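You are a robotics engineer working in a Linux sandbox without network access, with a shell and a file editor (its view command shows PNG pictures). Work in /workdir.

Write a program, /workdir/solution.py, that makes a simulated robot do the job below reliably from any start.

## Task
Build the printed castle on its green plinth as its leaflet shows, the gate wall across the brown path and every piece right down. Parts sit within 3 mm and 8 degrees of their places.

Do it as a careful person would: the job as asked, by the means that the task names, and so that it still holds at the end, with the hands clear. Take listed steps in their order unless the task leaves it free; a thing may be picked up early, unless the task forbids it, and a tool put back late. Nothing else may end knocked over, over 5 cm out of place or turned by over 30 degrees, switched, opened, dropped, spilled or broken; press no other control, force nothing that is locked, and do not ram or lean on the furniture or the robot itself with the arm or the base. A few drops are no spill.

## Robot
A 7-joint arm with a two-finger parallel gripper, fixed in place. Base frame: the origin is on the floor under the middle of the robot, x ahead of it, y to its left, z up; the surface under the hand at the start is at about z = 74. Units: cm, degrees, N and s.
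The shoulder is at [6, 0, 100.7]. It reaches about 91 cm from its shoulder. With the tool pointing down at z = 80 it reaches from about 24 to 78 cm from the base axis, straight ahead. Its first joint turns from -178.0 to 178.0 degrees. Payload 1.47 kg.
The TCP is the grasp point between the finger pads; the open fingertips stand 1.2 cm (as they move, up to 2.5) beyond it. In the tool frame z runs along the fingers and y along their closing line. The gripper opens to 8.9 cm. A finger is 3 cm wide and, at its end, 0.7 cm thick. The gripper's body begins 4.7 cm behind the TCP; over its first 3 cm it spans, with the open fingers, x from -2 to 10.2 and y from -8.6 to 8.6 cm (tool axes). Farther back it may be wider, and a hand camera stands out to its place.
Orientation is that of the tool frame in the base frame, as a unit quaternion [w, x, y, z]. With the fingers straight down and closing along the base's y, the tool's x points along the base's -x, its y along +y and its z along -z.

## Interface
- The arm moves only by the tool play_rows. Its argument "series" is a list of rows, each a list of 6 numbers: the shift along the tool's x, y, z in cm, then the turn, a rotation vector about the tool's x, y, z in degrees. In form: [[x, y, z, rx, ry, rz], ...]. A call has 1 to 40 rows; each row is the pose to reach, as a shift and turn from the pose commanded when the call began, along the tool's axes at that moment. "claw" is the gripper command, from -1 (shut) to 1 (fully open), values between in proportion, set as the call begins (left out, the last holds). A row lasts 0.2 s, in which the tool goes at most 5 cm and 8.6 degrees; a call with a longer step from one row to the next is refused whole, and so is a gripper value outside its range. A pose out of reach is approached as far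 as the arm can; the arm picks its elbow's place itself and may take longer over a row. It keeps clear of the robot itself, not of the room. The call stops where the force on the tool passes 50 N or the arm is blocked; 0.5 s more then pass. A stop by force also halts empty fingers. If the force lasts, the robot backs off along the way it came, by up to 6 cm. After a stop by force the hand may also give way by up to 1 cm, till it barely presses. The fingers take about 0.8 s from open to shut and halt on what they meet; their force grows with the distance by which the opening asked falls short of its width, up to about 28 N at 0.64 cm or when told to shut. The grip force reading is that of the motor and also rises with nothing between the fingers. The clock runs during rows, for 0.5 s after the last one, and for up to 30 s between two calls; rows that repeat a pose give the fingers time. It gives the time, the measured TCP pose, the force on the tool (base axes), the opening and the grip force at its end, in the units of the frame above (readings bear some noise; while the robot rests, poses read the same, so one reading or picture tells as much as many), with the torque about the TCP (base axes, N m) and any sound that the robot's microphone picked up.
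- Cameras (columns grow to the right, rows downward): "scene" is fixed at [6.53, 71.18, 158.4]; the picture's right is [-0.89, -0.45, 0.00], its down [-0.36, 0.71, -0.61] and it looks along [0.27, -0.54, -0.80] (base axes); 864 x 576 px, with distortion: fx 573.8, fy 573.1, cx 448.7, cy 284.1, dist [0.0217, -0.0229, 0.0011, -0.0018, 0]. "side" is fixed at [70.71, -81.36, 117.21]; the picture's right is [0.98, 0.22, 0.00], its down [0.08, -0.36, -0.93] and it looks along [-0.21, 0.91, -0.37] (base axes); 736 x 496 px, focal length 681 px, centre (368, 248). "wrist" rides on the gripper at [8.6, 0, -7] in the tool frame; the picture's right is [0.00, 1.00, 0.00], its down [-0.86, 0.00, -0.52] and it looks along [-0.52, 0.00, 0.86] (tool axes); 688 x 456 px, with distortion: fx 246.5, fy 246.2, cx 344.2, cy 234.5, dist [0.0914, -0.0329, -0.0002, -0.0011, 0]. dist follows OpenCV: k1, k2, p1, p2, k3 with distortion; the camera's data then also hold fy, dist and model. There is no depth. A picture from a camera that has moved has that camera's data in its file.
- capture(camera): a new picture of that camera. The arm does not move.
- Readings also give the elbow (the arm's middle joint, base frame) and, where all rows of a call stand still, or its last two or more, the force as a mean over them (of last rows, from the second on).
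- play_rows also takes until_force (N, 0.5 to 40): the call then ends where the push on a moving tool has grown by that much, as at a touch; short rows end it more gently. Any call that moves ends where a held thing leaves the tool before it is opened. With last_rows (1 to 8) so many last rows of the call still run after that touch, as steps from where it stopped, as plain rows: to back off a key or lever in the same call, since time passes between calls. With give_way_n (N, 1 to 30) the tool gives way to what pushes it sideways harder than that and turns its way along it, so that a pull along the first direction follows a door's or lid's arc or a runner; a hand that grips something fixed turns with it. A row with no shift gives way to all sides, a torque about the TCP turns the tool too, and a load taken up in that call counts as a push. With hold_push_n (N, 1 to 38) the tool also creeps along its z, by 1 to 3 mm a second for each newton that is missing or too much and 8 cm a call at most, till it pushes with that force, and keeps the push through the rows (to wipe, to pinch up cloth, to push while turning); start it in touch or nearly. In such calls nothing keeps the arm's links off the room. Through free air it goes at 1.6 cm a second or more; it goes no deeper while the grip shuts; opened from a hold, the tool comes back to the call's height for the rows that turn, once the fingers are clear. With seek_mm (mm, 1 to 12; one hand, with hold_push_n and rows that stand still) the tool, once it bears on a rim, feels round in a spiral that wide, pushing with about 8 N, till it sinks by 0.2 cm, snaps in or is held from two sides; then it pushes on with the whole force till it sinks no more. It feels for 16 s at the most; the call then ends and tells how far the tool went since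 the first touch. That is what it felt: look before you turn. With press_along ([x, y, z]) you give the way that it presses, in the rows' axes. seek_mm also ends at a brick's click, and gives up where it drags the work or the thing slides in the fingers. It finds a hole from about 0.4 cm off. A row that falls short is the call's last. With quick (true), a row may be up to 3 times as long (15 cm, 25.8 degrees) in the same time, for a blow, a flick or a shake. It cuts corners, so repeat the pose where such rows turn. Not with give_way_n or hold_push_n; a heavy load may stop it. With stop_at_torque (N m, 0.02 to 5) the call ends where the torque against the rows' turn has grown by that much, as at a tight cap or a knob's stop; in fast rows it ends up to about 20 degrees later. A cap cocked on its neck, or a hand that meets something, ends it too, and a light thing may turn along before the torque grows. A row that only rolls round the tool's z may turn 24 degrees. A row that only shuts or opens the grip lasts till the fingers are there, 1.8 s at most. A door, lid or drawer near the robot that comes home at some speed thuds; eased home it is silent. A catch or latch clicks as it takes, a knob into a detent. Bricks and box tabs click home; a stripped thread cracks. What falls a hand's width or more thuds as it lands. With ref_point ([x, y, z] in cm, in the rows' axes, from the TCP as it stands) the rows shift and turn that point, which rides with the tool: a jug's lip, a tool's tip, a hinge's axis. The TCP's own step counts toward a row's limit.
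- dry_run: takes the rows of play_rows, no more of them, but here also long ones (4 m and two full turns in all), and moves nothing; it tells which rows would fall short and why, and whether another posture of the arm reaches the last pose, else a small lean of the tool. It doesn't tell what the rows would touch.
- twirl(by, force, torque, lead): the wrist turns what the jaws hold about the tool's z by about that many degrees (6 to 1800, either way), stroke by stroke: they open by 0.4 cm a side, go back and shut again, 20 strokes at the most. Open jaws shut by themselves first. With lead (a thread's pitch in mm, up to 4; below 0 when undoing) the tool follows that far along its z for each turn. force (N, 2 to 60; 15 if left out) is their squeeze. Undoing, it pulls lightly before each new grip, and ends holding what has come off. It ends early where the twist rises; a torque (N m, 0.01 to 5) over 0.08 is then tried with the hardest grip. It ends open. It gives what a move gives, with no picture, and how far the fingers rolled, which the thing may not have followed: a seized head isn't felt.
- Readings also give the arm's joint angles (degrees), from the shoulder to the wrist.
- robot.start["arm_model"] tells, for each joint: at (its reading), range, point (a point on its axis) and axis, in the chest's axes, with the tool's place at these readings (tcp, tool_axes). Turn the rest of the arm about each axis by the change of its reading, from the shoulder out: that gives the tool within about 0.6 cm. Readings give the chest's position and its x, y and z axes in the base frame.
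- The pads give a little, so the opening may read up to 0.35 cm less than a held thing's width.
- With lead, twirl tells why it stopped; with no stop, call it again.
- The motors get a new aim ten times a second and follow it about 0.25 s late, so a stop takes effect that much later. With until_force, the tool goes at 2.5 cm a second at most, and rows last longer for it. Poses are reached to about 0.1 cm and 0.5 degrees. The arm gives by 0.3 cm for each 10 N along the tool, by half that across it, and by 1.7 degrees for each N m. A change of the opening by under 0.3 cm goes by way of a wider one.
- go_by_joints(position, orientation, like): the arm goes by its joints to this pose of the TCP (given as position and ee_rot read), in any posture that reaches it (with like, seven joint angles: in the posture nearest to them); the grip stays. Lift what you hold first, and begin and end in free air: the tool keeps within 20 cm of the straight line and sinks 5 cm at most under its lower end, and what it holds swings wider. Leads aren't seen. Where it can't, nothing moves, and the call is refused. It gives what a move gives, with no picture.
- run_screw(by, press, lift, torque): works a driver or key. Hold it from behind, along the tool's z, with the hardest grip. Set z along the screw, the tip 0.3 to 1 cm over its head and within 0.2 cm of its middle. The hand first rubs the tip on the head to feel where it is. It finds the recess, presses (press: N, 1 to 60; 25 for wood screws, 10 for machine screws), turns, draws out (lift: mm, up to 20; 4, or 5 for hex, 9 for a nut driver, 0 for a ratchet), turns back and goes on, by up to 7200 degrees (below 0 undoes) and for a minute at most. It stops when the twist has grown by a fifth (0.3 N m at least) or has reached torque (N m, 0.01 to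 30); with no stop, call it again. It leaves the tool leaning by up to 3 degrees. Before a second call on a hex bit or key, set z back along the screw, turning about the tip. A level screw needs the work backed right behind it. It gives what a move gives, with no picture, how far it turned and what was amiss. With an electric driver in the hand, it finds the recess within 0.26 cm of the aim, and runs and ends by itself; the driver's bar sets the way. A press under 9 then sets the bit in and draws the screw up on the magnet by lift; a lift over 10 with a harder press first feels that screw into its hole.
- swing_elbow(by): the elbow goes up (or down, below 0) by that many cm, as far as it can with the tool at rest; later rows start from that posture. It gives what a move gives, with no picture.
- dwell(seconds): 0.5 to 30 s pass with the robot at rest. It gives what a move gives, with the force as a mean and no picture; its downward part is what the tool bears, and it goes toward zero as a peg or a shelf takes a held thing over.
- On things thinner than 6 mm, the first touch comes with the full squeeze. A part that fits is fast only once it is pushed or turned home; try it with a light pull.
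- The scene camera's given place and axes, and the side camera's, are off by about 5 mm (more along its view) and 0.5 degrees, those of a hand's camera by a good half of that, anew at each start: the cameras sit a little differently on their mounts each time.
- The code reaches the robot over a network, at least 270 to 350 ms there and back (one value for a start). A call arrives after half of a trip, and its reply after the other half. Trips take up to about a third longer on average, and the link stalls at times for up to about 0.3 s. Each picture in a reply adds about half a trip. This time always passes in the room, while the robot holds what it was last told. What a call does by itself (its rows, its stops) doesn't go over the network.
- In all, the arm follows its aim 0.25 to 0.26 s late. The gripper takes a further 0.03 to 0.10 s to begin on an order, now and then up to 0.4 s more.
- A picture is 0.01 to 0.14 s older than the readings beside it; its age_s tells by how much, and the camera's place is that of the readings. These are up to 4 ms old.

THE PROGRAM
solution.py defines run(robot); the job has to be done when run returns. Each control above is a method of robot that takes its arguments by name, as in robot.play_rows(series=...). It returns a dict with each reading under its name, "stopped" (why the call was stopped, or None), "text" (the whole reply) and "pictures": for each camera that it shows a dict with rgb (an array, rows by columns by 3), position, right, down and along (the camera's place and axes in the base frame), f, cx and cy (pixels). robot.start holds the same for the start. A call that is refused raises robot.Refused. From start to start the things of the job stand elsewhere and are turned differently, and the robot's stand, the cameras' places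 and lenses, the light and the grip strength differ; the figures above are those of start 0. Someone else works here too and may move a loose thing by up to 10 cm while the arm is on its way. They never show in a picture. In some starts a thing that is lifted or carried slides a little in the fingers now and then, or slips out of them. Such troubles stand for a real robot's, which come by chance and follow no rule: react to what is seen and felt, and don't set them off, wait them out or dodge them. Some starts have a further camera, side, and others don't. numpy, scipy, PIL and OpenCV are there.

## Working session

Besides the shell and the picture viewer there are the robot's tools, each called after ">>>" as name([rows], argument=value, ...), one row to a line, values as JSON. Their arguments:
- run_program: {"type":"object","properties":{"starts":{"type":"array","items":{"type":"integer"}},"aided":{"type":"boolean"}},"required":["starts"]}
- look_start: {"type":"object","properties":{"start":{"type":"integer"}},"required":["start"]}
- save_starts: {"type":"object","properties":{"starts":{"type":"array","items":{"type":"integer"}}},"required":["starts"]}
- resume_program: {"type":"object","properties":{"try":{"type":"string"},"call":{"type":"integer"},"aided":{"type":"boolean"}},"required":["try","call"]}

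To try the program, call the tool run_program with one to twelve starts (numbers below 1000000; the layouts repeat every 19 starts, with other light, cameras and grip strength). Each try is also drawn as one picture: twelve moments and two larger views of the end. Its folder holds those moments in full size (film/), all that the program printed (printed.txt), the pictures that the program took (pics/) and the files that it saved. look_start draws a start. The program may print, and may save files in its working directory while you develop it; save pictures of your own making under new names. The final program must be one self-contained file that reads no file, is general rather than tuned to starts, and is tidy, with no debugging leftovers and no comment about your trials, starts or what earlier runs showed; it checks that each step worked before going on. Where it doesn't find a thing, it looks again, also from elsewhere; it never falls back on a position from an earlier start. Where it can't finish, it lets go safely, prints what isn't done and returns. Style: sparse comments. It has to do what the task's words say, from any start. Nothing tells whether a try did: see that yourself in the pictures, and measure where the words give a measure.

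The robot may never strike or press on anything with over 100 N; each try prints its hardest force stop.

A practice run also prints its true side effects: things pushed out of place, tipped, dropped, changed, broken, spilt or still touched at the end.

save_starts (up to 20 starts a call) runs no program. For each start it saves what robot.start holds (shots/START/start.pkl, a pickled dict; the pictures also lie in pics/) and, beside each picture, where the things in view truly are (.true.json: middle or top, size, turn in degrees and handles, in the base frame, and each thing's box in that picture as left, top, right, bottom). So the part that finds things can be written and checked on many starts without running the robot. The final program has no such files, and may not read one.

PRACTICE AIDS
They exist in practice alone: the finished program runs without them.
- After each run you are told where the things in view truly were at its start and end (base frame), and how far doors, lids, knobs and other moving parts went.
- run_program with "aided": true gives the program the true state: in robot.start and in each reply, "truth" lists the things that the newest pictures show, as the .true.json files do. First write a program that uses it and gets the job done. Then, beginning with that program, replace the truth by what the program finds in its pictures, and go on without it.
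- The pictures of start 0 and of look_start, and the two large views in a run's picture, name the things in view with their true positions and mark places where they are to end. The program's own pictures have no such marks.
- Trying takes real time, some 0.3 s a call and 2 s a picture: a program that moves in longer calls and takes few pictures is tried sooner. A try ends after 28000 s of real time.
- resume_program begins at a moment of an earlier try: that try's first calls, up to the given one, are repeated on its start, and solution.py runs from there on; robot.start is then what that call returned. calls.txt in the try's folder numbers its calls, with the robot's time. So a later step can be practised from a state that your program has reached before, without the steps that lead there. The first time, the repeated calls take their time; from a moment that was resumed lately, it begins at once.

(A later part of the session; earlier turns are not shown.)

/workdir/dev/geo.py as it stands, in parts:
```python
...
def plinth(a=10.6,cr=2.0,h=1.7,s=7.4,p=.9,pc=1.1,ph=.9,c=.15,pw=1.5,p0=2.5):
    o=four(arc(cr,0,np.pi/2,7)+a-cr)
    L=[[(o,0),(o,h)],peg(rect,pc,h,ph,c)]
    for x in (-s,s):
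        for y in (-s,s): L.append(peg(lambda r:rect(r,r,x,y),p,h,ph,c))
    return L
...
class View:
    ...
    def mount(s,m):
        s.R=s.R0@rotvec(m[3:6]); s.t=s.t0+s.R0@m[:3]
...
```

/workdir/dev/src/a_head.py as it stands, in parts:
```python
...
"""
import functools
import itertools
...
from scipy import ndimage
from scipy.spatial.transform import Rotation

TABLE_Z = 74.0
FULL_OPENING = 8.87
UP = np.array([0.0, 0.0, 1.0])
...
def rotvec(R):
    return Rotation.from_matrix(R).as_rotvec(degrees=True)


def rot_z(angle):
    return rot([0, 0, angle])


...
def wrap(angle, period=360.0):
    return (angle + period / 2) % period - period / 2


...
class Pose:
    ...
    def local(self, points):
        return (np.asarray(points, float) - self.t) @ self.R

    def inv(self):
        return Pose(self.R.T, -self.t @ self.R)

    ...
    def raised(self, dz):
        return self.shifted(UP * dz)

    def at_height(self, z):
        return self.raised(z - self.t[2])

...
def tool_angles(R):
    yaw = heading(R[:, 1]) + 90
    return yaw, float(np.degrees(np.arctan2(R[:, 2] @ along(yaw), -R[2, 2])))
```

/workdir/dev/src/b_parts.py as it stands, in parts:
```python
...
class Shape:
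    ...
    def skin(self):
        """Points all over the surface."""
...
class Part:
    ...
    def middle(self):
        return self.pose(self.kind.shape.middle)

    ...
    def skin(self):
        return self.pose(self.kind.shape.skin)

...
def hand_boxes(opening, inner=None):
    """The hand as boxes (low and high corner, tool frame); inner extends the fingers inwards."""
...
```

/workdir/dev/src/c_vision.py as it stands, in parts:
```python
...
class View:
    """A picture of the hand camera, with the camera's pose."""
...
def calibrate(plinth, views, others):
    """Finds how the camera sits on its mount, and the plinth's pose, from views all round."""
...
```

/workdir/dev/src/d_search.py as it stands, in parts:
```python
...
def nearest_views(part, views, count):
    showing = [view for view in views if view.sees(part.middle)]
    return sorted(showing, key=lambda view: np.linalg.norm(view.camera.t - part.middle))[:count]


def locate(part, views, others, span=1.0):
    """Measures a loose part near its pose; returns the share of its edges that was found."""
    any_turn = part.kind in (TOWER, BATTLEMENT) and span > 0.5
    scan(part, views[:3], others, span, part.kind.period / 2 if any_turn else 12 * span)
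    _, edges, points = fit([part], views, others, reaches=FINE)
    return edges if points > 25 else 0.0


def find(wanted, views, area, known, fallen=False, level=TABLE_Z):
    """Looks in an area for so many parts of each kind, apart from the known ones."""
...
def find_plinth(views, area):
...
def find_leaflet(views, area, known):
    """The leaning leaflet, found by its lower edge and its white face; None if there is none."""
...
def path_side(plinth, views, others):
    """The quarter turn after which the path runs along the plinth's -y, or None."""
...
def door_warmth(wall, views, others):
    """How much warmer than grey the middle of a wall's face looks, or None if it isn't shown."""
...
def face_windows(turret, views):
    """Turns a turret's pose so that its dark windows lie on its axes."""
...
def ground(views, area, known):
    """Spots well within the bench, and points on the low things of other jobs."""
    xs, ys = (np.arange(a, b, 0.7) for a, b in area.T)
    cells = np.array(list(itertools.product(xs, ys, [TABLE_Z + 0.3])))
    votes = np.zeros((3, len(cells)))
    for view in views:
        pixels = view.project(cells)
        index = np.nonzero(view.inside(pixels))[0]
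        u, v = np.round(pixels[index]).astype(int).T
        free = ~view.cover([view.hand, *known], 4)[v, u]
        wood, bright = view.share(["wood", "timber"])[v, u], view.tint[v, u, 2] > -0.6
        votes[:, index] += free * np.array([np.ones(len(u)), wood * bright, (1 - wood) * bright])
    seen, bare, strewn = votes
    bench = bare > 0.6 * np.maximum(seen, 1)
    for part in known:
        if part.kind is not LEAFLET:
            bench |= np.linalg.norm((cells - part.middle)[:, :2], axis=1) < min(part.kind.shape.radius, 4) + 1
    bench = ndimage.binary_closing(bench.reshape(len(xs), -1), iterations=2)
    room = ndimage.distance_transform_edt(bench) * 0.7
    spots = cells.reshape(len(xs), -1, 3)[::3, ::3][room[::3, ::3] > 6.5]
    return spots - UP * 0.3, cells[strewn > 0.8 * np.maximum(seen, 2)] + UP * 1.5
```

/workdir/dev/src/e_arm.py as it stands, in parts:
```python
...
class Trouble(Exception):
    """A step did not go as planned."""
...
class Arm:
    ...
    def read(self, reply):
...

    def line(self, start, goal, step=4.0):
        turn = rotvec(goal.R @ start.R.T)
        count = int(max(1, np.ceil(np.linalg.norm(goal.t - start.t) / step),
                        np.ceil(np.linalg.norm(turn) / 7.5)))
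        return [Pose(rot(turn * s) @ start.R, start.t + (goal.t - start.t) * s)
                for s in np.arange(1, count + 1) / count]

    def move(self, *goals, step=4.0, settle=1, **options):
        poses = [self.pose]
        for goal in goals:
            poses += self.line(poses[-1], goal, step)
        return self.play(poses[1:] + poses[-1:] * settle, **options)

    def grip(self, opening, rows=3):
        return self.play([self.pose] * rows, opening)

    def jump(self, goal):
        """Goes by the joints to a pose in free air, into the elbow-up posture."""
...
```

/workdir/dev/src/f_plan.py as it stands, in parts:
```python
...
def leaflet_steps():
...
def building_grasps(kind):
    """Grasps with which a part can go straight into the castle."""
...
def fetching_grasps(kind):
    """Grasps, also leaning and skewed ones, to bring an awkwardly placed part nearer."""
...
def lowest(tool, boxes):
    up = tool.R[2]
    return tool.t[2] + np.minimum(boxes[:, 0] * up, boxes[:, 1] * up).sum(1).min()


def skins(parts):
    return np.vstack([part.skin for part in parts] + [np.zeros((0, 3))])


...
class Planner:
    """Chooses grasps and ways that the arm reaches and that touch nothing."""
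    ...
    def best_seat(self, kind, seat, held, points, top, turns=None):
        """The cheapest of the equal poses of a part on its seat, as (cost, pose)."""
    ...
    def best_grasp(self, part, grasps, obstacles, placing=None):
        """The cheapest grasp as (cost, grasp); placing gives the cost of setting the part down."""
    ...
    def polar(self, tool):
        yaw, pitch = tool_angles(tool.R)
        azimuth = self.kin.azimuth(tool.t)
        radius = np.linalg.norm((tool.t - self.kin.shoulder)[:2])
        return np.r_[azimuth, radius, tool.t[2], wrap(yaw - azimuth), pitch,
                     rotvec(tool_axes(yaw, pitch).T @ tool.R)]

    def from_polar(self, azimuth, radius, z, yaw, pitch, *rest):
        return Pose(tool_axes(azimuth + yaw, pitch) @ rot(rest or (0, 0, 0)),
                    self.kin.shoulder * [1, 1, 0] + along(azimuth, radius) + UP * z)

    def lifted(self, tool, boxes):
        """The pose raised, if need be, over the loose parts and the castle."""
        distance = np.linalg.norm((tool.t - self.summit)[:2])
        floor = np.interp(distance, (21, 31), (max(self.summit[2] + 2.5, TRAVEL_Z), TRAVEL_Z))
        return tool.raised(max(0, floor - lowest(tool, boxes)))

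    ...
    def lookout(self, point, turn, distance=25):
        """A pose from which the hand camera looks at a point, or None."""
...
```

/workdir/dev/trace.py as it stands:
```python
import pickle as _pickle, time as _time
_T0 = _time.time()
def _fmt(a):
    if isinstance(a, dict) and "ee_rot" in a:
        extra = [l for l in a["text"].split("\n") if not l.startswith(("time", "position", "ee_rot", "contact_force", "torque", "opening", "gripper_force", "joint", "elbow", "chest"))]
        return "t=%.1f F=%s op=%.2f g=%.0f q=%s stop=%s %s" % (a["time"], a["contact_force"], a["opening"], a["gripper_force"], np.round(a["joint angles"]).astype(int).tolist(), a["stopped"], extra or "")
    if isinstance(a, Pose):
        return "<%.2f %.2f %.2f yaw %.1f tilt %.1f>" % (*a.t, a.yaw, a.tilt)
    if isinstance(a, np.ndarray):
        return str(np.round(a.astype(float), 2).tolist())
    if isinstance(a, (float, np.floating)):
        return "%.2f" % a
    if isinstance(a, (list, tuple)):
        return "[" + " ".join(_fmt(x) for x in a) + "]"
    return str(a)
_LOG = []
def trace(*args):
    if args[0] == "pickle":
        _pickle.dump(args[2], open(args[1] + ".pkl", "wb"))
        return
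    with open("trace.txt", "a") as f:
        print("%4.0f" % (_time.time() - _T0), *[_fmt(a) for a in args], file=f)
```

View /workdir/v/m1.png

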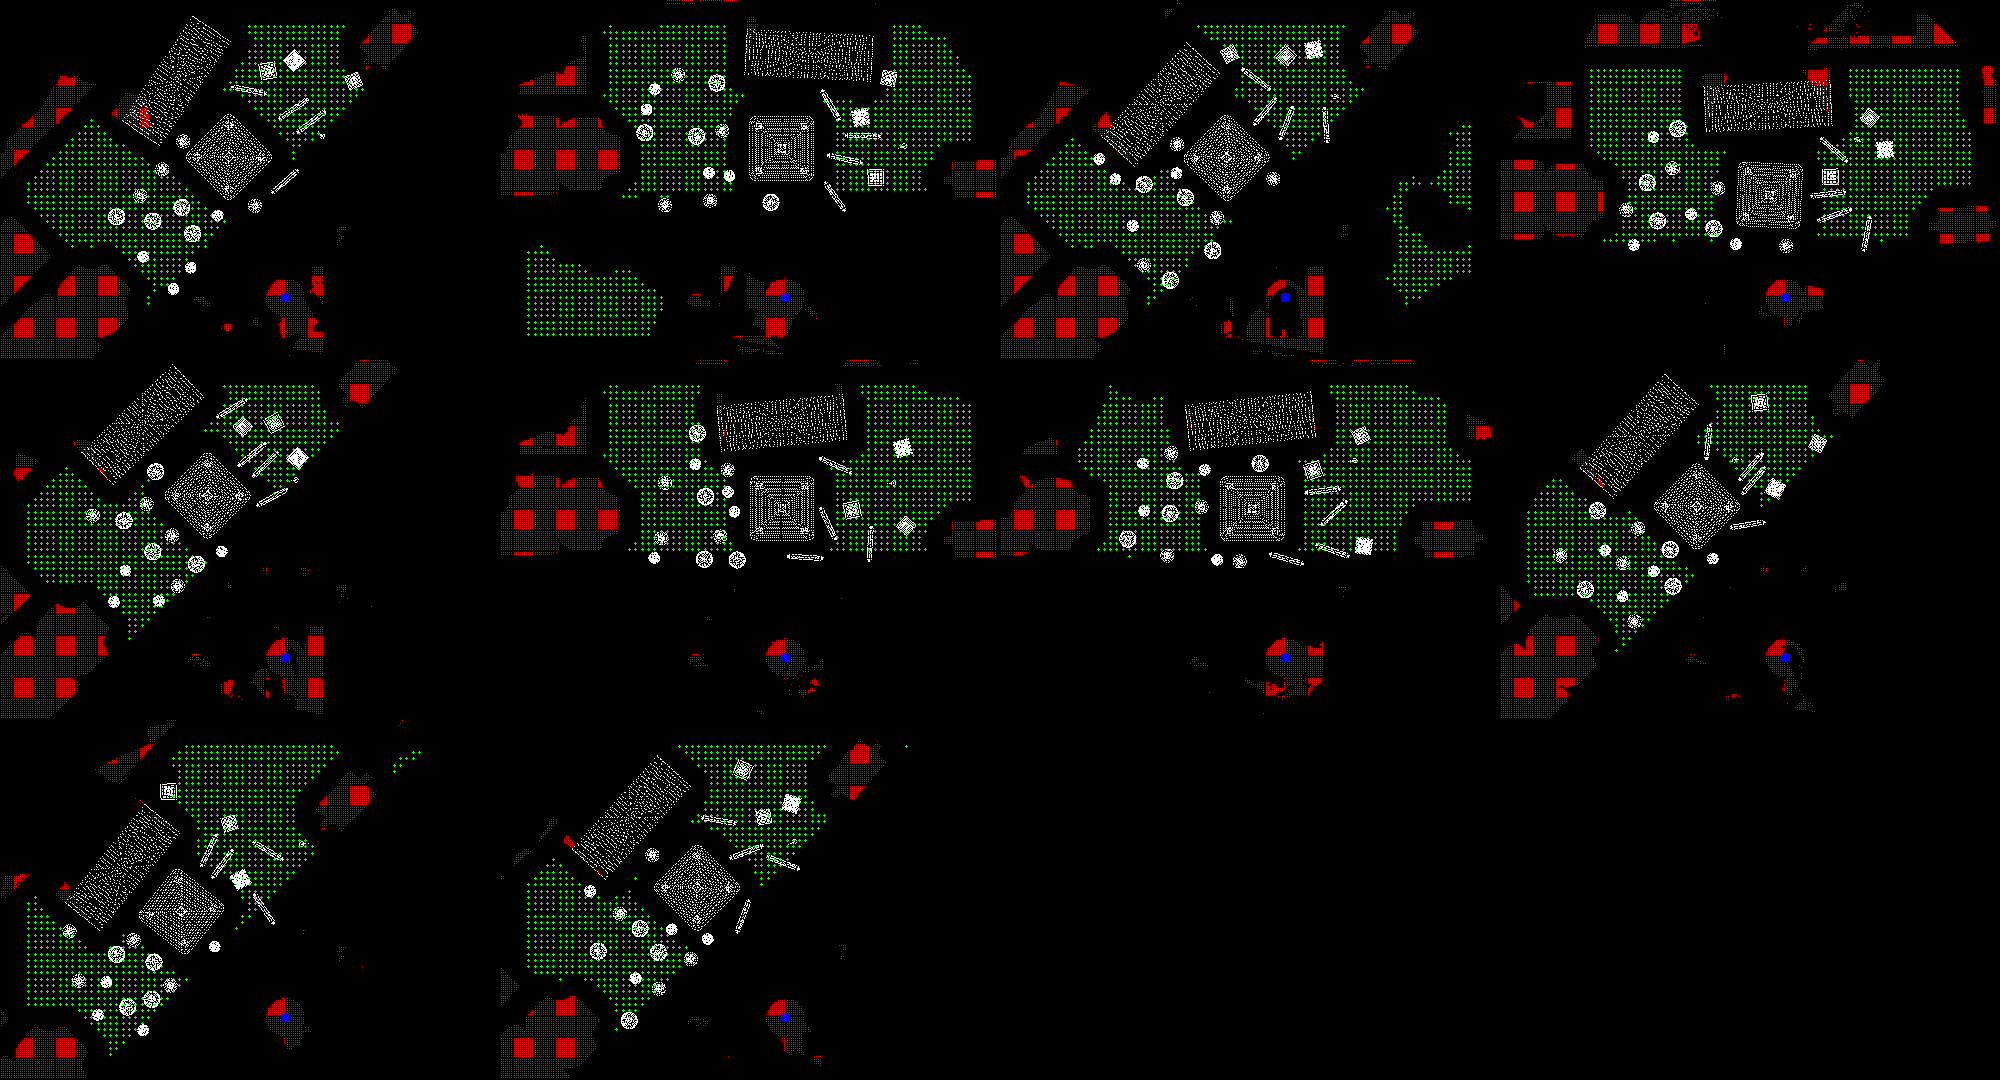

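```bash
cd /workdir; python3 - <<'EOF'
p='dev/src/d_search.py'; s=open(p).read()
s=s.replace('''    return spots - UP * 0.3,''','''    rim = cv2.convexHull(np.float32([part.middle[:2] for part in known]))
    spots = spots[[cv2.pointPolygonTest(rim, (x, y), True) > -8 for x, y, _ in spots]]
    return spots - UP * 0.3,''')
open(p,'w').write(s)

p='dev/src/e_arm.py'; s=open(p).read()
s=s.replace('''np.linalg.norm(goal.t - start.t) / step),
                        np.ceil(np.linalg.norm(turn) / 7.5)))''','''np.linalg.norm(goal.t - start.t) / step),
                        np.ceil(np.linalg.norm(turn) / 7.8)))''')
s=s.replace("def line(self, start, goal, step=4.0)","def line(self, start, goal, step)").replace("def move(self, *goals, step=4.0,","def move(self, *goals, step=4.5,")
open(p,'w').write(s)
EOF
cat > dev/src/g_scene.py <<'EOF'
# ---------------------------------------------------------------- looking

BENCH = np.array([[-15.0, -70.0], [105.0, 95.0]])
SURVEY_Z = 106.0


class Scene:
    """What is where on the bench, kept up to date by the hand camera."""

    def __init__(self, robot):
        self.robot = robot
        self.arm = Arm(robot)
        self.planner = Planner(self.arm.kin)
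        self.mount = Pose()
        self.slots = leaflet_steps()
        self.plinth = None
        self.fixed = []
        self.loose = []
        self.spots = np.zeros((0, 3))
        self.held = None
        self.in_hand = None  # the held part's pose in the tool frame

    @property
    def castle(self):
        return [part for part in (self.plinth, *(slot.part for slot in self.slots)) if part]

    @property
    def things(self):
        return self.castle + self.loose + self.fixed

    def missing(self):
        counts = collections.Counter(slot.kind for slot in self.slots if not slot.part)
        return counts - collections.Counter(part.kind for part in (*self.loose, self.held) if part)

    def look(self):
        picture = self.robot.capture(camera="wrist")["pictures"]["wrist"]
        view = View(picture, self.arm.opening, self.mount)
        self.arm.pose = view.tool
        if self.held:
            self.held.pose = view.tool * self.in_hand
        trace("look", view.tool)
        return view

    def load(self):
        """The hand and what it holds, as boxes in the tool frame."""
        if not self.held:
            return hand_boxes(FULL_OPENING, 2.0)
        corners = self.in_hand(self.held.kind.shape.corners)
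        return np.concatenate([hand_boxes(self.held.kind.width), [[corners.min(0), corners.max(0)]]])

    def travel(self, goal, opening=None):
        """Goes straight up, over everything, and straight down to the goal."""
        arm, planner, boxes = self.arm, self.planner, self.load()
        if self.plinth:
            planner.summit = np.r_[self.plinth.pose.t[:2], skins(self.castle)[:, 2].max()]
        up, over = planner.lifted(arm.pose, boxes), planner.lifted(goal, boxes)
        route = planner.route(up, over, boxes)
        if route is None:
            raise Trouble("there is no free way")
        if up.t[2] > arm.pose.t[2] + 0.5:
            route = [arm.pose.raised(0.5), up, up] + route
        if opening is not None and len(route) > 3:
            why = arm.move(*route[:3], settle=0) or arm.move(*route[3:], over, opening=opening)
        else:
            why = arm.move(*route, over, opening=opening)
        if not why and over.t[2] > goal.t[2] + 0.1:
            why = arm.move(goal, step=2.5)
        if why:
            raise Trouble(f"the arm stopped on its way ({why})")
        if abs(arm.joints[2]) > 30 and goal.t[2] > TRAVEL_Z:
            arm.read(self.robot.swing_elbow(by=15))
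            trace("swing", arm.reply)

    def views_from(self, poses):
        views = []
        for pose in poses:
            if pose is not None:
                try:
                    self.travel(pose, FULL_OPENING)
                    views.append(self.look())
                except Trouble as trouble:
                    trace("skipped", trouble)
        return views

    def sweep(self, first, last, offset=0.0):
        """Pictures of the bench between two azimuths, near and far."""
        at = self.planner.from_polar
        return self.views_from(
            [at(azimuth + offset, 39, SURVEY_Z, 0, 10) for azimuth in np.arange(first, last + 1, 25)]
            + [at(azimuth + offset, 60, SURVEY_Z, 0, 31) for azimuth in np.arange(last - 5, first, -17.5)])

    def look_round(self, point, turns=(-110, 0, 110)):
        turns = sorted(turns, reverse=bool(self.planner.polar(self.arm.pose)[3] > 0))
        return self.views_from([self.planner.lookout(point, turn) for turn in turns])

    def take_stock(self, views, area=BENCH):
        """Looks in the views for the parts that aren't accounted for."""
        for part in find(self.missing(), views, area, self.things):
            self.loose.append(part)
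            trace("found", part.kind.name, part.pose)
        for part in self.loose:
            if part.kind is WALL:
                warmth = door_warmth(part, nearest_views(part, views, 12), self.things)
                part.door = part.door if warmth is None else warmth

    def survey(self):
        arm = self.arm
        arm.move(arm.pose.at_height(max(arm.pose.t[2], SURVEY_Z + 2)))
        azimuth = arm.kin.azimuth(arm.pose.t)
        if not any(arm.jump(self.planner.from_polar(azimuth + turn, radius, SURVEY_Z + 2, 0, 0))
                   for turn in (0, 20, -20) for radius in (42, 50)):
            raise Trouble("the arm can't take up its working posture")
        views = self.sweep(-50, 100)
        self.plinth = find_plinth(views, BENCH)
        if not self.plinth:
            views += self.sweep(-100, 150, 10)
            self.plinth = find_plinth(views, BENCH)
        if not self.plinth:
            raise Trouble("the plinth isn't to be seen")
        self.mount, _ = calibrate(self.plinth, views, [])
        self.fixed = [part for part in [find_leaflet(views, BENCH, [self.plinth])] if part]
        self.planner.tall = skins(self.fixed)
        self.take_stock(views)
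        views += self.look_round(self.plinth.pose.t)
        self.mount, edges = calibrate(self.plinth, views[-3:] + nearest_views(self.plinth, views[:-3], 8), self.things)
        trace("mount", self.mount.t, rotvec(self.mount.R), edges, self.plinth.pose)
        turn = path_side(self.plinth, nearest_views(self.plinth, views, 8), self.things)
        if turn is None:
            raise Trouble("the path isn't to be seen")
        self.plinth.pose = self.plinth.pose * Pose(rot_z(turn))
        for view in views:
            view.camera = view.reading * self.mount
        self.take_stock(views)
        for part in self.loose:
            if part.kind is TURRET:
                face_windows(part, nearest_views(part, views, 8))
        self.spots, self.planner.clutter = ground(views, BENCH, self.things)

    def find_again(self, point):
        """Looks for what is missing, first round a point, then all over the bench."""
        views = self.look_round(point)
        self.take_stock(views, point[:2] + np.array([[-18], [18]]))
        if self.missing():
            self.take_stock(views + self.sweep(-50, 100, 8))

    def confirm(self, part, views, span=0.5):
        """Measures a loose part anew; False if it isn't there."""
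        probe = Part(part.kind, part.pose)
        others = [other for other in (*self.things, self.held) if other and other is not part]
        edges = locate(probe, views, others, span)
        trace("confirm", part.kind.name, edges, probe.pose.t - part.pose.t, wrap(probe.pose.yaw - part.pose.yaw))
        if edges < 0.5:
            return False
        part.pose = Pose(part.pose.R, probe.pose.t) if part.kind is TURRET else probe.pose
        return True

    def measure_castle(self, views):
        others = [*self.loose, *self.fixed] + [self.held] * bool(self.held)
        motion, edges, points = fit(self.castle, views, others, (0.5, 0.5, 0, 0, 0, 3), self.plinth.pose)
        trace("castle", self.plinth.pose, edges, points)
        return edges > 0.4


EOF
cat > dev/src/h_build.py <<'EOF'
# ---------------------------------------------------------------- building

class Builder(Scene):
    def seat_points(self, slot, apart=None):
        points = skins(part for part in self.things if part is not apart)
        return points[np.linalg.norm(points - self.plinth.pose(slot.pose.t), axis=1) < 30]

    def seating(self, slot, held, points):
        seat = self.plinth.pose * slot.pose
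        return self.planner.best_seat(slot.kind, seat, held, points, seat.t[2] + 16)

    def direct_grasp(self, slot, part, apart=None):
        points = self.seat_points(slot, apart or part)
        obstacles = [thing for thing in self.things if thing is not apart]
        return self.planner.best_grasp(part, building_grasps(slot.kind), obstacles,
                                       lambda grasp: self.seating(slot, grasp.held, points)[0])

    def choices(self, slot):
        return [part for part in self.loose if part.kind is slot.kind and (part.door > 0.18) == slot.gate]

    def pick(self, part, grasp):
        arm, kind = self.arm, part.kind
        boxes = hand_boxes(grasp.opening, kind.width)
        tool = part.pose * grasp.tool
        clear = part.skin[:, 2].max() + 2.5 - lowest(tool, boxes)
        self.travel(tool.raised(clear), grasp.opening)
        views = [self.look()]
        if not self.confirm(part, views):
            self.loose.remove(part)
            self.find_again(part.pose.t)
            raise Trouble(f"the {kind.name} wasn't where it had been")
        tool = part.pose * grasp.tool
        if np.linalg.norm((tool.t - arm.pose.t)[:2]) > 0.3:
            arm.move(tool.raised(clear))
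        if arm.move(tool, until_force=5):
            raise Trouble(f"the hand met something on its way down to the {kind.name}")
        views = [self.look()]
        if not self.confirm(part, views):
            raise Trouble(f"the {kind.name} isn't between the fingers")
        trace("miss", (part.pose * grasp.tool).local(arm.pose.t))
        arm.grip(0.0)
        if not kind.width - 0.6 < arm.opening < kind.width + 0.4:
            arm.grip(grasp.opening)
            raise Trouble(f"the fingers didn't get hold of the {kind.name}")
        self.loose.remove(part)
        self.held = part
        height = part.pose.t[2]
        part.pose = (arm.pose * grasp.held.inv()).at_height(height)
        self.in_hand = arm.pose.inv() * part.pose
        self.measure_held(self.look(), (0.3, 0.05, 0.02, 0.3, 0.3, 5))

    def measure_held(self, view, freedom):
        part = self.held
        start = part.pose
        frame = Pose(rot_z(tool_angles(view.tool.R)[0]), view.tool.t)
        _, edges, points = fit([part], [view], [], (0.5, 0.1, 0.5, 2, 5, 5), frame)
        free = frame.inv() * part.pose * start.inv() * frame
        part.pose = start
        _, edges2, points = fit([part], [view], [], freedom, frame, FINE)
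        tight = frame.inv() * part.pose * start.inv() * frame
        trace("held", part.kind.name, edges, points, free.t, rotvec(free.R), edges2, tight.t, rotvec(tight.R))
        self.in_hand = view.tool.inv() * part.pose

    def release(self):
        kind = self.held.kind
        self.arm.grip(kind.width + 1.2)
        self.held = None

    def seat(self, slot):
        arm, part, kind = self.arm, self.held, slot.kind
        cost, seat = self.seating(slot, self.in_hand.inv(), self.seat_points(slot))
        place = self.plinth.pose.inv() * seat
        def goal():
            return self.plinth.pose * place * self.in_hand.inv()
        self.planner.summit = np.r_[self.plinth.pose.t[:2], skins(self.castle)[:, 2].max()]
        self.travel(self.planner.lifted(goal().raised(kind.depth + 5), self.load()))
        views = [self.look()]
        self.measure_castle(views)
        self.measure_held(views[0], (0.1, 0.05, 0.02, 0.3, 0.5, 2))
        for _ in range(4):
            arm.move(goal().raised(kind.depth + 0.4), step=2.5)
            views = [views[0], self.look()]
            self.measure_castle(views)
            self.measure_held(views[1], (0.1, 0.05, 0.02, 0.3, 0.5, 2))
            error = (self.plinth.pose * place).inv() * part.pose
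            trace("error", error.t, rotvec(error.R))
            if np.hypot(*error.t[:2]) < 0.06 and np.linalg.norm(rotvec(error.R)) < 0.7:
                break
        for force in (4, 8, 12):
            arm.move(goal().raised(-0.1 - 0.03 * force), until_force=force)
            trace("push", force, arm.pose.t - goal().t, arm.force)
        view = self.look()
        self.measure_castle([view])
        self.measure_held(view, (0.1, 0.05, 0.02, 0.3, 0.5, 2))
        error = (self.plinth.pose * place).inv() * part.pose
        trace("seated", slot.name, error.t, rotvec(error.R))
        if error.t[2] > 0.4:
            raise SystemExit("stuck")
        self.release()
        part.pose = self.plinth.pose * place
        slot.part = part

    def stage(self, slot, part):
        """Sets a part down at a roomy spot from which it can go into the castle."""
        planner = self.planner
        cost, grasp = planner.best_grasp(part, fetching_grasps(part.kind), self.things)
        if grasp is None:
            raise Trouble(f"the {slot.name} can't be gripped")
        trace("stage", slot.name, cost, tool_angles(grasp.held.R))
        points = skins(thing for thing in self.things if thing is not part)
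        room = cKDTree(points[:, :2]).query(self.spots[:, :2])[0] - part.kind.shape.radius
        radius = np.linalg.norm((self.spots - planner.kin.shoulder)[:, :2], axis=1)
        costs = abs(radius - 50) / 6 - np.minimum(room, 5) + np.linalg.norm(self.spots - part.pose.t, axis=1) / 40
        for index in np.argsort(costs)[:30]:
            if room[index] > 1:
                cost, pose = planner.best_seat(part.kind, Pose(None, self.spots[index]), grasp.held, points, TRAVEL_Z + 4, 20)
                if cost < np.inf and self.direct_grasp(slot, Part(part.kind, pose), part)[1]:
                    break
        else:
            raise Trouble(f"there is no room for the {slot.name}")
        self.pick(part, grasp)
        self.travel((pose * self.in_hand.inv()).raised(1.5))
        self.measure_held(self.look(), (0.1, 0.05, 0.02, 0.3, 0.5, 2))
        self.arm.move((pose * self.in_hand.inv()).raised(-0.3), until_force=2)
        part.pose = Pose(pose.R, (self.arm.pose * self.in_hand).t).at_height(TABLE_Z)
        self.release()
        self.loose.append(part)

    def fill(self, slot):
        parts = self.choices(slot)
        if not parts:
            self.find_again(self.plinth.pose.t)
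            raise Trouble(f"there is no {slot.name} to be seen")
        rated = [(*self.direct_grasp(slot, part), part) for part in parts]
        cost, grasp, part = min(rated, key=lambda item: item[0] + np.linalg.norm(item[2].middle - self.plinth.middle) / 8)
        trace("STEP", slot.name, cost, part.pose, grasp and tool_angles(grasp.held.R), grasp and grasp.opening)
        if grasp is None:
            return self.stage(slot, part)
        self.pick(part, grasp)
        self.seat(slot)

    def build(self):
        self.survey()
        for slot in self.slots:
            for _ in range(5):
                try:
                    self.fill(slot)
                except Trouble as trouble:
                    trace("TROUBLE", trouble)
                    if self.held:
                        raise
                if slot.part:
                    break
            else:
                raise Trouble(f"the {slot.name} isn't in place")
        self.look_round(self.plinth.pose.t)


def run(robot):
    builder = Builder(robot)
    try:
        builder.build()
    except (Trouble, SystemExit) as trouble:
        print("Not done:", trouble)
EOF
sed -i 's/^import functools/import collections\nimport functools/; s/^from scipy.spatial.transform/from scipy.spatial import cKDTree\nfrom scipy.spatial.transform/' dev/src/a_head.py
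cat > dev/mk.sh <<'EOF'
#!/bin/bash
cd /workdir
cat dev/src/[a-y]_*.py dev/trace.py $1 > solution.py
python3 -m py_compile solution.py && wc -l solution.py
EOF
chmod +x dev/mk.sh; dev/mk.sh
```

```text
1473 solution.py
```

>>> run_program(starts=[0,1,5])

```text
start 0: the program ran to its end; ended at 150 s after 89 calls; force stops 0; side effects: none; picture: runs/008_start0/film.png
truly, at the start (base frame, cm): castle plinth middle [52.7, 18.7, 75.3], turned -45.0 degrees; round tower middle [57.8, 33.9, 77.9], turned -142.0 degrees; tower battlement middle [31.3, 44.1, 75.2], turned -144.0 degrees; pointed turret middle [33.2, 22.5, 77.0], turned 98.0 degrees; round tower middle [36.4, 10.1, 77.9], turned -122.0 degrees; tower battlement middle [27.2, 30.8, 75.2], turned 112.0 degrees; pointed turret middle [15.8, 31.5, 77.0], turned 42.0 degrees; round tower middle [39.7, 48.3, 77.9], turned -69.0 degrees; tower battlement middle [36.0, 34.4, 75.2], turned 120.0 degrees; pointed turret middle [19.4, 47.3, 77.0], turned -81.0 degrees; round tower middle [48.6, 41.0, 77.9], turned -91.0 degrees; tower battlement middle [32.8, 56.2, 75.2], turned -174.0 degrees; pointed turret middle [8.7, 37.2, 77.0], turned -121.0 degrees; plain wall middle [64.4, -8.7, 76.6], turned 127.0 degrees; plain wall middle [68.6, -2.7, 76.6], turned 124.0 degrees; plain wall middle [74.9, 12.0, 76.6], turned 79.0 degrees
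truly, at the end (base frame, cm): castle plinth middle [52.7, 18.7, 75.3], turned -45.0 degrees; round tower middle [63.3, 18.8, 79.5], turned -135.0 degrees; tower battlement middle [31.3, 44.1, 75.2], turned -144.0 degrees; pointed turret middle [33.2, 22.5, 77.0], turned 98.0 degrees; round tower middle [36.4, 10.1, 77.9], turned -122.0 degrees; tower battlement middle [27.2, 30.8, 75.2], turned 112.0 degrees; pointed turret middle [15.8, 31.5, 77.0], turned 42.0 degrees; round tower middle [39.7, 48.3, 77.9], turned -69.0 degrees; tower battlement middle [36.0, 34.4, 75.2], turned 120.0 degrees; pointed turret middle [19.4, 47.3, 77.0], turned -81.0 degrees; round tower middle [49.3, 41.1, 77.9], turned -89.0 degrees; tower battlement middle [32.8, 56.2, 75.2], turned -174.0 degrees; pointed turret middle [8.7, 37.2, 77.0], turned -121.0 degrees; plain wall middle [64.4, -8.7, 76.6], turned 127.0 degrees; plain wall middle [68.6, -2.7, 76.6], turned 124.0 degrees; plain wall middle [74.9, 12.0, 76.6], turned 79.0 degrees
Not done: the arm stopped on its way (stopped in row 8: the held thing left the tool; the commanded pose is now the measured one)

start 1: the program ran to its end; ended at 129 s after 72 calls; force stops 0; side effects: none; picture: runs/008_start1/film.png
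truly, at the start (base frame, cm): castle plinth middle [55.5, 1.0, 75.3], turned -90.0 degrees; round tower middle [38.2, 24.8, 77.9], turned 103.0 degrees; tower battlement middle [37.6, 4.6, 75.2], turned 148.0 degrees; pointed turret middle [75.2, 43.3, 77.0], turned 179.0 degrees; round tower middle [36.6, 39.9, 77.9], turned -117.0 degrees; tower battlement middle [59.6, 29.4, 75.2], turned 136.0 degrees; pointed turret middle [68.5, 46.1, 77.0], turned 1.0 degrees; round tower middle [61.4, 20.8, 77.9], turned -93.0 degrees; tower battlement middle [60.7, 46.6, 75.2], turned 10.0 degrees; pointed turret middle [46.4, 18.4, 77.0], turned 151.0 degrees; round tower middle [80.0, 35.5, 77.9], turned -29.0 degrees; tower battlement middle [77.3, 22.6, 75.2], turned 141.0 degrees; pointed turret middle [47.4, 25.3, 77.0], turned 147.0 degrees; plain wall middle [52.0, -20.0, 76.6], turned 77.0 degrees; plain wall middle [59.7, -26.1, 76.6], turned -92.0 degrees; plain wall middle [70.0, -15.2, 76.6], turned -150.0 degrees
truly, at the end (base frame, cm): castle plinth middle [55.5, 1.0, 75.3], turned -90.0 degrees; round tower middle [38.2, 24.8, 77.9], turned 103.0 degrees; tower battlement middle [37.6, 4.6, 75.2], turned 148.0 degrees; pointed turret middle [75.2, 43.3, 77.0], turned 179.0 degrees; round tower middle [36.6, 39.9, 77.9], turned -117.0 degrees; tower battlement middle [59.6, 29.4, 75.2], turned 136.0 degrees; pointed turret middle [68.5, 46.1, 77.0], turned 1.0 degrees; round tower middle [63.0, -6.5, 79.5], turned -90.0 degrees; tower battlement middle [60.7, 46.6, 75.2], turned 10.0 degrees; pointed turret middle [46.4, 18.4, 77.0], turned 151.0 degrees; round tower middle [80.0, 35.5, 77.9], turned -29.0 degrees; tower battlement middle [77.3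, 22.6, 75.2], turned 141.0 degrees; pointed turret middle [47.4, 25.3, 77.0], turned 147.0 degrees; plain wall middle [52.0, -20.0, 76.6], turned 77.0 degrees; plain wall middle [59.7, -26.1, 76.6], turned -92.0 degrees; plain wall middle [70.0, -15.2, 76.6], turned -150.0 degrees
Not done: the arm stopped on its way (stopped in row 15: the held thing left the tool; the commanded pose is now the measured one)

start 5: the program ran to its end; ended at 273 s after 171 calls; force stops 0; side effects: none; picture: runs/008_start5/film.png
truly, at the start (base frame, cm): castle plinth middle [55.5, 1.0, 75.3], turned -90.0 degrees; round tower middle [45.6, 41.2, 77.9], turned -178.0 degrees; tower battlement middle [38.5, 26.9, 75.2], turned -91.0 degrees; pointed turret middle [39.0, 43.6, 77.0], turned 63.0 degrees; round tower middle [46.2, 21.6, 77.9], turned -96.0 degrees; tower battlement middle [59.4, 26.5, 75.2], turned -89.0 degrees; pointed turret middle [60.9, 19.0, 77.0], turned 69.0 degrees; round tower middle [64.0, 40.0, 77.9], turned 133.0 degrees; tower battlement middle [38.3, 16.0, 75.2], turned -168.0 degrees; pointed turret middle [54.4, 16.8, 77.0], turned 140.0 degrees; round tower middle [68.3, 19.1, 77.9], turned 172.0 degrees; tower battlement middle [80.5, 29.2, 75.2], turned 22.0 degrees; pointed turret middle [70.2, 29.9, 77.0], turned -67.0 degrees; plain wall middle [43.7, -28.3, 76.6], turned -4.0 degrees; plain wall middle [50.4, -14.3, 76.6], turned 26.0 degrees; plain wall middle [69.8, -16.8, 76.6], turned -114.0 degrees
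truly, at the end (base frame, cm): castle plinth middle [55.5, 1.0, 75.3], turned -90.0 degrees; round tower middle [48.0, -6.5, 79.5], turned -180.0 degrees; tower battlement middle [38.5, 26.9, 75.2], turned -91.0 degrees; pointed turret middle [39.0, 43.6, 77.0], turned 63.0 degrees; round tower middle [63.0, -6.5, 79.5], turned -90.0 degrees; tower battlement middle [59.4, 26.5, 75.2], turned -89.0 degrees; pointed turret middle [60.9, 19.0, 77.0], turned 69.0 degrees; round tower middle [48.0, 8.5, 79.5], turned 90.0 degrees; tower battlement middle [38.3, 16.0, 75.2], turned -168.0 degrees; pointed turret middle [54.4, 16.8, 77.0], turned 140.0 degrees; round tower middle [63.0, 8.5, 79.5], turned -180.0 degrees; tower battlement middle [80.5, 29.2, 75.2], turned 22.0 degrees; pointed turret middle [70.2, 29.9, 77.0], turned -67.0 degrees; plain wall middle [43.7, -28.3, 76.6], turned -4.0 degrees; plain wall middle [50.4, -14.3, 76.6], turned 26.0 degrees; plain wall middle [69.8, -16.8, 76.6], turned -114.0 degrees
Not done: the wall isn't in place
```

```bash
cd /workdir; cat > dev/tr.sh <<'EOF'
#!/bin/bash
# usage: tr.sh run_start [from-pattern]
grep -v "candidate\| found " /workdir/runs/$1/trace.txt | sed 's/the commanded pose is now the measured one//; s/stop=None//' | awk -v p="${2:-mount}" '$0~p{f=1} f' | cut -c1-${W:-220}
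EOF
chmod +x dev/tr.sh; dev/tr.sh 008_start0
```

```text
 107 mount [-0.03, -0.24, -0.22] [0.34, -0.05, 0.17] 0.76 <52.65 18.68 74.00 yaw 45.0 tilt 0.0>
 108 STEP tower 0.28 <57.80 33.87 74.00 yaw 37.4 tilt 0.0> [0.00 0.00] 6.60
 109 play 3 [54.16, 17.21, 88.2] [0.01, 0.04, -0.05] {} t=108.0 F=[-0.6, -0.1, -0.9] op=8.87 g=0 q=[42, 15, -24, 115, 8, 52, 82]  
 111 play 17 [57.8, 33.87, 87.0] [-0.09, 0.02, -0.08] {'claw': 0.4881623449830894} t=112.2 F=[0.6, 1.0, 0.7] op=6.62 g=0 q=[37, 34, -5, 86, 3, 60, -6]  ['mean force: [0.46, -0.33, -0.2]']
 112 play 2 [57.8, 33.87, 86.64] [0.03, 0.0, 0.02] {} t=113.5 F=[-0.7, -0.7, -0.8] op=6.62 g=0 q=[36, 34, -4, 86, 3, 60, -6]  
 113 look <57.84 33.80 86.64 yaw 37.2 tilt 180.0>
 113 confirm tower 0.77 [0.01, -0.03, 0.0] 0.58
 115 play 3 [57.81, 33.84, 79.54] [-0.06, 0.08, -0.04] {'until_force': 5} t=117.9 F=[0.7, -0.3, -0.2] op=6.62 g=0 q=[36, 40, -4, 90, 3, 50, -7]  
 117 look <57.75 33.86 79.49 yaw 38.2 tilt 180.0>
 117 confirm tower 0.58 [-0.06, -0.05, 0.0] 0.25
 117 miss [0.05, -0.06, 0.05]
 119 play 3 [57.75, 33.86, 79.49] [0.0, 0.07, 0.04] {'claw': -1.0} t=120.3 F=[-1.1, 0.0, 0.0] op=4.36 g=28 q=[36, 40, -4, 90, 3, 50, -7]  ['mean force: [0.06, 0.06, 0.08]']
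 120 look <57.75 33.86 79.51 yaw 38.2 tilt 180.0>
 120 held tower 0.74 414 [0.07, -0.03, 0.13] [-0.04, 0.12, -0.15] 0.64 [-0.02, -0.03, 0.01] [-0.05, -0.15, -0.27]
 122 play 12 [63.26, 18.71, 90.04] [0.0, 0.03, 0.05] {} t=124.1 F=[-0.3, 0.5, -0.6] op=4.36 g=27 q=[24, 29, -7, 89, 4, 63, -30]  ['mean force: [-0.17, -0.5, -0.87]']
 123 look <63.26 18.73 90.06 yaw 45.3 tilt 180.0>
 123 castle <52.64 18.64 74.00 yaw -45.0 tilt 0.0> 0.82 452
 123 held tower 0.75 419 [0.1, -0.0, 0.13] [0.12, 0.43, -0.01] 0.68 [-0.0, -0.0, 0.01] [0.09, -0.14, -0.05]
 125 play 5 [63.24, 18.68, 82.52] [0.01, 0.03, 0.04] {} t=126.4 F=[-0.5, -0.6, 0.1] op=4.36 g=28 q=[23, 34, -6, 93, 4, 53, -30]  
 127 look <63.25 18.68 82.53 yaw 45.3 tilt 180.0>
 127 castle <52.63 18.66 74.00 yaw -44.9 tilt 0.0> 0.70 822
 127 held tower 0.73 418 [0.1, -0.0, 0.11] [-0.03, 0.37, 0.19] 0.66 [0.01, -0.0, 0.01] [-0.03, -0.11, 0.09]
 127 error [0.03, -0.03, 1.42] [0.05, -0.23, -0.02]
 128 play 2 [63.22, 18.7, 80.89] [0.04, 0.02, 0.26] {'until_force': 4} t=128.7 F=[-0.4, 0.1, 0.2] op=4.36 g=27 q=[23, 36, -6, 94, 4, 51, -30] stop=stopped in row 2: the force on the tool changed by as much as was asked; 
 128 push 4 [0.04, 0.02, 0.04] [-0.4, 0.1, 0.2]
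 129 play 2 [63.22, 18.7, 80.77] [0.05, 0.02, 0.39] {'until_force': 8} t=129.9 F=[-0.6, -0.1, 4.9] op=4.36 g=28 q=[23, 36, -6, 94, 4, 51, -30]  
 129 push 8 [0.05, 0.02, 0.05] [-0.6, -0.1, 4.9]
 130 play 2 [63.22, 18.7, 80.65] [0.05, 0.03, 0.49] {'until_force': 12} t=131.1 F=[-6.0, -0.9, 12.5] op=4.36 g=28 q=[23, 36, -6, 93, 4, 51, -30]  
 130 push 12 [0.05, 0.03, 0.03] [-6.0, -0.9, 12.5]
 132 look <63.27 18.68 81.11 yaw 45.3 tilt 179.7>
 132 castle <52.63 18.68 74.00 yaw -44.7 tilt 0.0> 0.63 382
 132 held tower 0.75 420 [0.08, -0.01, 0.13] [0.12, -0.05, 0.11] 0.64 [-0.02, -0.01, 0.01] [0.08, -0.39, 0.13]
 132 seated tower [0.0, -0.1, 0.01] [-0.03, -0.36, -0.08]
 134 play 3 [63.27, 18.68, 81.11] [-0.01, 0.04, 0.04] {'claw': 0.2626832018038334} t=133.8 F=[0.2, 0.1, -0.1] op=5.68 g=0 q=[23, 36, -6, 94, 4, 51, -30]  ['mean force: [-0.39, 0.03, 0.22]']
 134 STEP tower 0.13 <48.55 40.93 74.00 yaw -0.4 tilt 0.0> [75.00 0.00] 6.60
 135 play 4 [63.26, 18.72, 88.42] [-0.12, -0.07, -0.77] {} t=135.7 F=[-0.1, 0.0, 0.4] op=5.68 g=0 q=[23, 31, -6, 90, 3, 60, -29]  
 137 play 10 [48.55, 40.93, 88.17] [0.0, 0.0, -0.21] {'claw': 0.4881623449830894} t=138.6 F=[0.9, 0.3, -0.3] op=6.57 g=0 q=[39, 28, 6, 94, -3, 58, -29]  ['mean force: [-0.45, 0.5, 0.16]']
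 138 play 2 [48.55, 40.93, 86.64] [0.05, 0.03, 0.03] {} t=139.8 F=[0.8, -0.3, -0.5] op=6.57 g=0 q=[39, 29, 6, 95, -3, 56, -29]  
 139 look <48.56 40.93 86.64 yaw 74.6 tilt 180.0>
 139 confirm tower 0.76 [-0.0, -0.05, 0.0] 0.02
 140 play 3 [48.55, 40.88, 79.54] [0.09, 0.0, 0.02] {'until_force': 5} t=144.1 F=[-1.0, -0.4, 0.1] op=6.57 g=0 q=[39, 35, 5, 98, -4, 47, -28]  
 142 look <48.62 40.86 79.58 yaw 74.6 tilt 180.0>
 142 confirm tower 0.55 [0.01, -0.13, 0.0] 0.86
 142 miss [0.12, 0.03, -0.03]
 144 play 3 [48.62, 40.86, 79.58] [-0.0, 0.03, 0.01] {'claw': -1.0} t=146.5 F=[0.1, 0.3, -0.3] op=4.36 g=28 q=[39, 35, 5, 98, -4, 47, -28]  ['mean force: [-0.2, 0.19, 0.09]']
 145 look <48.61 40.86 79.59 yaw 74.6 tilt 180.0>
 145 held tower 0.73 415 [0.04, -0.04, 0.13] [0.35, 0.02, -0.31] 0.60 [-0.01, -0.03, 0.0] [0.21, -0.03, -0.27]
 147 play 14 [52.57, 29.32, 91.5] [-2.83, 9.0, 0.13] {} t=149.4 F=[0.6, -0.7, 0.7] op=0.00 g=23 q=[39, 24, 3, 94, -2, 62, -22] stop=stopped in row 8: the held thing left the tool;  ['stopped in row 8: the held thing left
 147 TROUBLE the arm stopped on its way (stopped in row 8: the held thing left the tool; )
```

```bash
cd /workdir; dev/tr.sh 008_start1 | tail -12; echo; dev/tr.sh 008_start5 | grep -v " look \| play " | cut -c1-150 | tail -60
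```

```text
 115 play 2 [61.51, 20.92, 86.64] [0.05, -0.02, 0.01] {} t=115.3 F=[0.4, -0.2, 0.5] op=6.59 g=0 q=[36, 31, -18, 94, 12, 58, 0]  
 116 look <61.55 20.94 86.62 yaw 12.8 tilt 179.8>
 116 confirm tower 0.77 [-0.09, -0.07, 0.0] -0.52
 119 play 3 [61.42, 20.85, 79.54] [-0.16, -0.14, 0.07] {'until_force': 5} t=120.6 F=[0.2, -0.1, 0.2] op=6.59 g=0 q=[36, 36, -18, 98, 14, 48, -1]  
 121 look <61.25 20.79 79.58 yaw 12.3 tilt 180.0>
 121 confirm tower 0.70 [-0.05, -0.01, 0.0] -0.02
 121 miss [-0.13, 0.03, -0.04]
 122 play 3 [61.25, 20.79, 79.58] [0.05, -0.04, 0.03] {'claw': -1.0} t=123.1 F=[-0.6, -0.4, 0.1] op=4.32 g=28 q=[36, 36, -18, 98, 14, 48, -1]  ['mean force: [0.15, -0.4, 0.06]']
 124 look <61.29 20.83 79.58 yaw 12.3 tilt 180.0>
 124 held tower 0.74 430 [0.13, -0.03, 0.09] [0.19, -0.08, 0.15] 0.67 [0.06, -0.02, 0.03] [0.1, -0.14, -0.3]
 127 play 15 [62.94, -6.42, 90.09] [0.1, 0.14, 0.17] {} t=128.4 F=[-0.2, 0.1, 0.0] op=0.00 g=21 q=[16, 25, -26, 97, 12, 61, -29] stop=stopped in row 15: the held thing left the tool;  ['mean force: [-0.09, -0.29, 0.34]',
 127 TROUBLE the arm stopped on its way (stopped in row 15: the held thing left the tool; )

 166 held tower 0.79 397 [0.06, -0.01, 0.1] [0.03, 0.23, 0.28] 0.72 [-0.01, -0.0, 0.01] [0.01, -0.1, 0.03]
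 166 error [-0.05, 0.02, 1.41] [0.05, 0.22, 0.43]
 168 push 4 [-0.05, 0.07, 0.01] [0.3, 0.2, 0.1]
 169 push 8 [-0.06, 0.07, 0.01] [-1.6, 1.1, 4.6]
 170 push 12 [-0.04, 0.07, 0.0] [-7.5, 1.1, 14.5]
 172 castle <55.59 0.87 74.00 yaw -90.1 tilt 0.0> 0.70 614
 172 held tower 0.79 397 [0.04, 0.01, 0.11] [-0.29, -0.0, 0.05] 0.70 [-0.01, 0.01, 0.0] [-0.19, -0.07, -0.09]
 172 seated tower [-0.02, 0.03, 0.0] [0.07, -0.04, 0.45]
 174 STEP tower 0.09 <64.02 40.05 74.00 yaw 43.1 tilt 0.0> [0.00 0.00] 6.60
 178 confirm tower 0.81 [0.09, -0.11, 0.0] 0.10
 181 confirm tower 0.67 [-0.06, -0.07, 0.0] 0.05
 181 miss [0.06, -0.05, -0.04]
 183 held tower 0.82 392 [0.05, -0.02, 0.13] [-0.03, 0.06, -0.29] 0.68 [-0.03, -0.01, 0.0] [-0.05, -0.07, -0.36]
 189 castle <55.57 0.95 74.00 yaw -90.0 tilt 0.0> 0.82 434
 189 held tower 0.78 392 [0.08, -0.0, 0.13] [0.05, 0.27, -0.08] 0.69 [-0.01, -0.0, 0.0] [0.04, -0.13, 0.0]
 192 castle <55.54 0.95 74.00 yaw -90.0 tilt 0.0> 0.82 769
 192 held tower 0.80 395 [0.1, 0.0, 0.15] [-0.01, 0.3, 0.01] 0.72 [-0.0, 0.0, 0.0] [0.01, -0.18, 0.01]
 192 error [-0.04, 0.03, 1.38] [0.11, -0.41, -0.1]
 193 push 4 [-0.07, 0.05, 0.04] [0.0, -0.4, 0.5]
 195 push 8 [-0.07, 0.04, 0.03] [-0.9, 0.3, 0.3]
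 196 push 12 [-0.07, 0.03, 0.03] [-1.2, -0.4, 0.2]
 197 castle <55.54 0.91 74.00 yaw -90.0 tilt 0.0> 0.77 411
 197 held tower 0.79 395 [0.11, -0.0, 0.15] [-0.01, 0.55, 0.01] 0.71 [-0.0, -0.0, 0.0] [0.01, -0.0, 0.06]
 197 seated tower [0.02, -0.01, -0.01] [-0.15, -0.12, 0.07]
 199 STEP tower 0.17 <45.52 41.23 74.00 yaw 2.1 tilt 0.0> [0.00 0.00] 6.60
 206 confirm tower 0.81 [0.08, -0.12, 0.0] 0.58
 210 confirm tower 0.64 [-0.06, -0.01, 0.0] -0.40
 210 miss [0.04, -0.1, 0.0]
 213 held tower 0.82 392 [0.05, -0.01, 0.14] [-0.15, -0.19, -0.25] 0.66 [-0.01, -0.01, 0.01] [-0.11, -0.07, -0.22]
 220 castle <55.57 0.97 74.00 yaw -90.1 tilt 0.0> 0.79 679
 220 held tower 0.80 394 [0.06, 0.0, 0.13] [0.03, -0.14, -0.08] 0.68 [-0.01, 0.0, 0.0] [0.03, -0.16, -0.1]
 223 castle <55.56 0.99 74.00 yaw -90.1 tilt 0.0> 0.79 1298
 223 held tower 0.81 392 [0.08, -0.0, 0.14] [0.02, 0.02, -0.0] 0.71 [-0.01, 0.0, 0.0] [0.03, -0.25, -0.01]
 223 error [-0.0, -0.01, 1.49] [0.25, -0.45, -0.14]
 226 push 4 [-0.07, 0.05, -0.01] [-1.2, -0.2, 0.8]
 228 push 8 [-0.07, 0.04, -0.01] [-0.3, 0.5, 0.8]
 231 push 12 [-0.07, 0.02, -0.01] [-0.8, 0.3, 0.3]
 232 castle <55.56 1.01 74.00 yaw -90.0 tilt 0.0> 0.83 607
 232 held tower 0.78 393 [0.08, -0.0, 0.13] [0.02, 0.39, 0.15] 0.71 [-0.02, -0.0, 0.01] [0.02, -0.11, 0.12]
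 232 seated tower [0.0, -0.03, 0.01] [-0.05, -0.38, 0.34]
 234 STEP wall 0.65 <70.31 -15.80 74.00 yaw 65.9 tilt 0.0> [0.00 0.00] 3.60
 239 confirm wall 0.57 [-0.03, -0.11, 0.0] -0.40
 242 confirm wall 0.39 [-0.01, -0.03, 0.0] 0.03
 242 TROUBLE the wall isn't between the fingers
 243 STEP wall 0.64 <70.28 -15.91 74.00 yaw 65.5 tilt 0.0> [0.00 0.00] 3.60
 246 confirm wall 0.53 [-0.01, -0.03, 0.0] -0.08
 249 confirm wall 0.39 [0.0, 0.0, 0.0] 0.01
 249 TROUBLE the wall isn't between the fingers
 249 STEP wall 0.64 <70.27 -15.94 74.00 yaw 65.4 tilt 0.0> [0.00 0.00] 3.60
 254 confirm wall 0.56 [-0.0, 0.03, 0.0] -0.04
 257 confirm wall 0.39 [-0.01, -0.08, 0.0] 0.64
 257 TROUBLE the wall isn't between the fingers
 257 STEP wall 0.64 <70.27 -15.91 74.00 yaw 65.4 tilt 0.0> [0.00 0.00] 3.60
 262 confirm wall 0.55 [0.02, 0.0, 0.0] 0.39
 266 confirm wall 0.43 [0.0, -0.01, 0.0] -0.06
 266 TROUBLE the wall isn't between the fingers
 266 STEP wall 0.64 <70.29 -15.91 74.00 yaw 65.8 tilt 0.0> [0.00 0.00] 3.60
 271 confirm wall 0.56 [-0.01, -0.04, 0.0] -0.03
 274 confirm wall 0.43 [0.01, -0.05, 0.0] -0.12
 274 TROUBLE the wall isn't between the fingers
```

```bash
cd /workdir; ls runs/008_start5/pics | tail -22 | tr '\n' ' '; ls runs/008_start1/pics | tail -4; ls runs/008_start1/film
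```

```text
169_wrist.json 169_wrist.png 174_wrist.json 174_wrist.png 177_wrist.json 177_wrist.png 181_wrist.json 181_wrist.png 183_wrist.json 183_wrist.png 188_wrist.json 188_wrist.png 190_wrist.json 190_wrist.png 194_wrist.json 194_wrist.png 197_wrist.json 197_wrist.png 201_wrist.json 201_wrist.png 203_wrist.json 203_wrist.png 087_wrist.json
087_wrist.png
089_wrist.json
089_wrist.png
00_0s.png
01_11s.png
02_23s.png
03_28s.png
04_40s.png
05_51s.png
06_63s.png
07_87s.png
08_99s.png
09_105s.png
10_121s.png
11_129s.png
```

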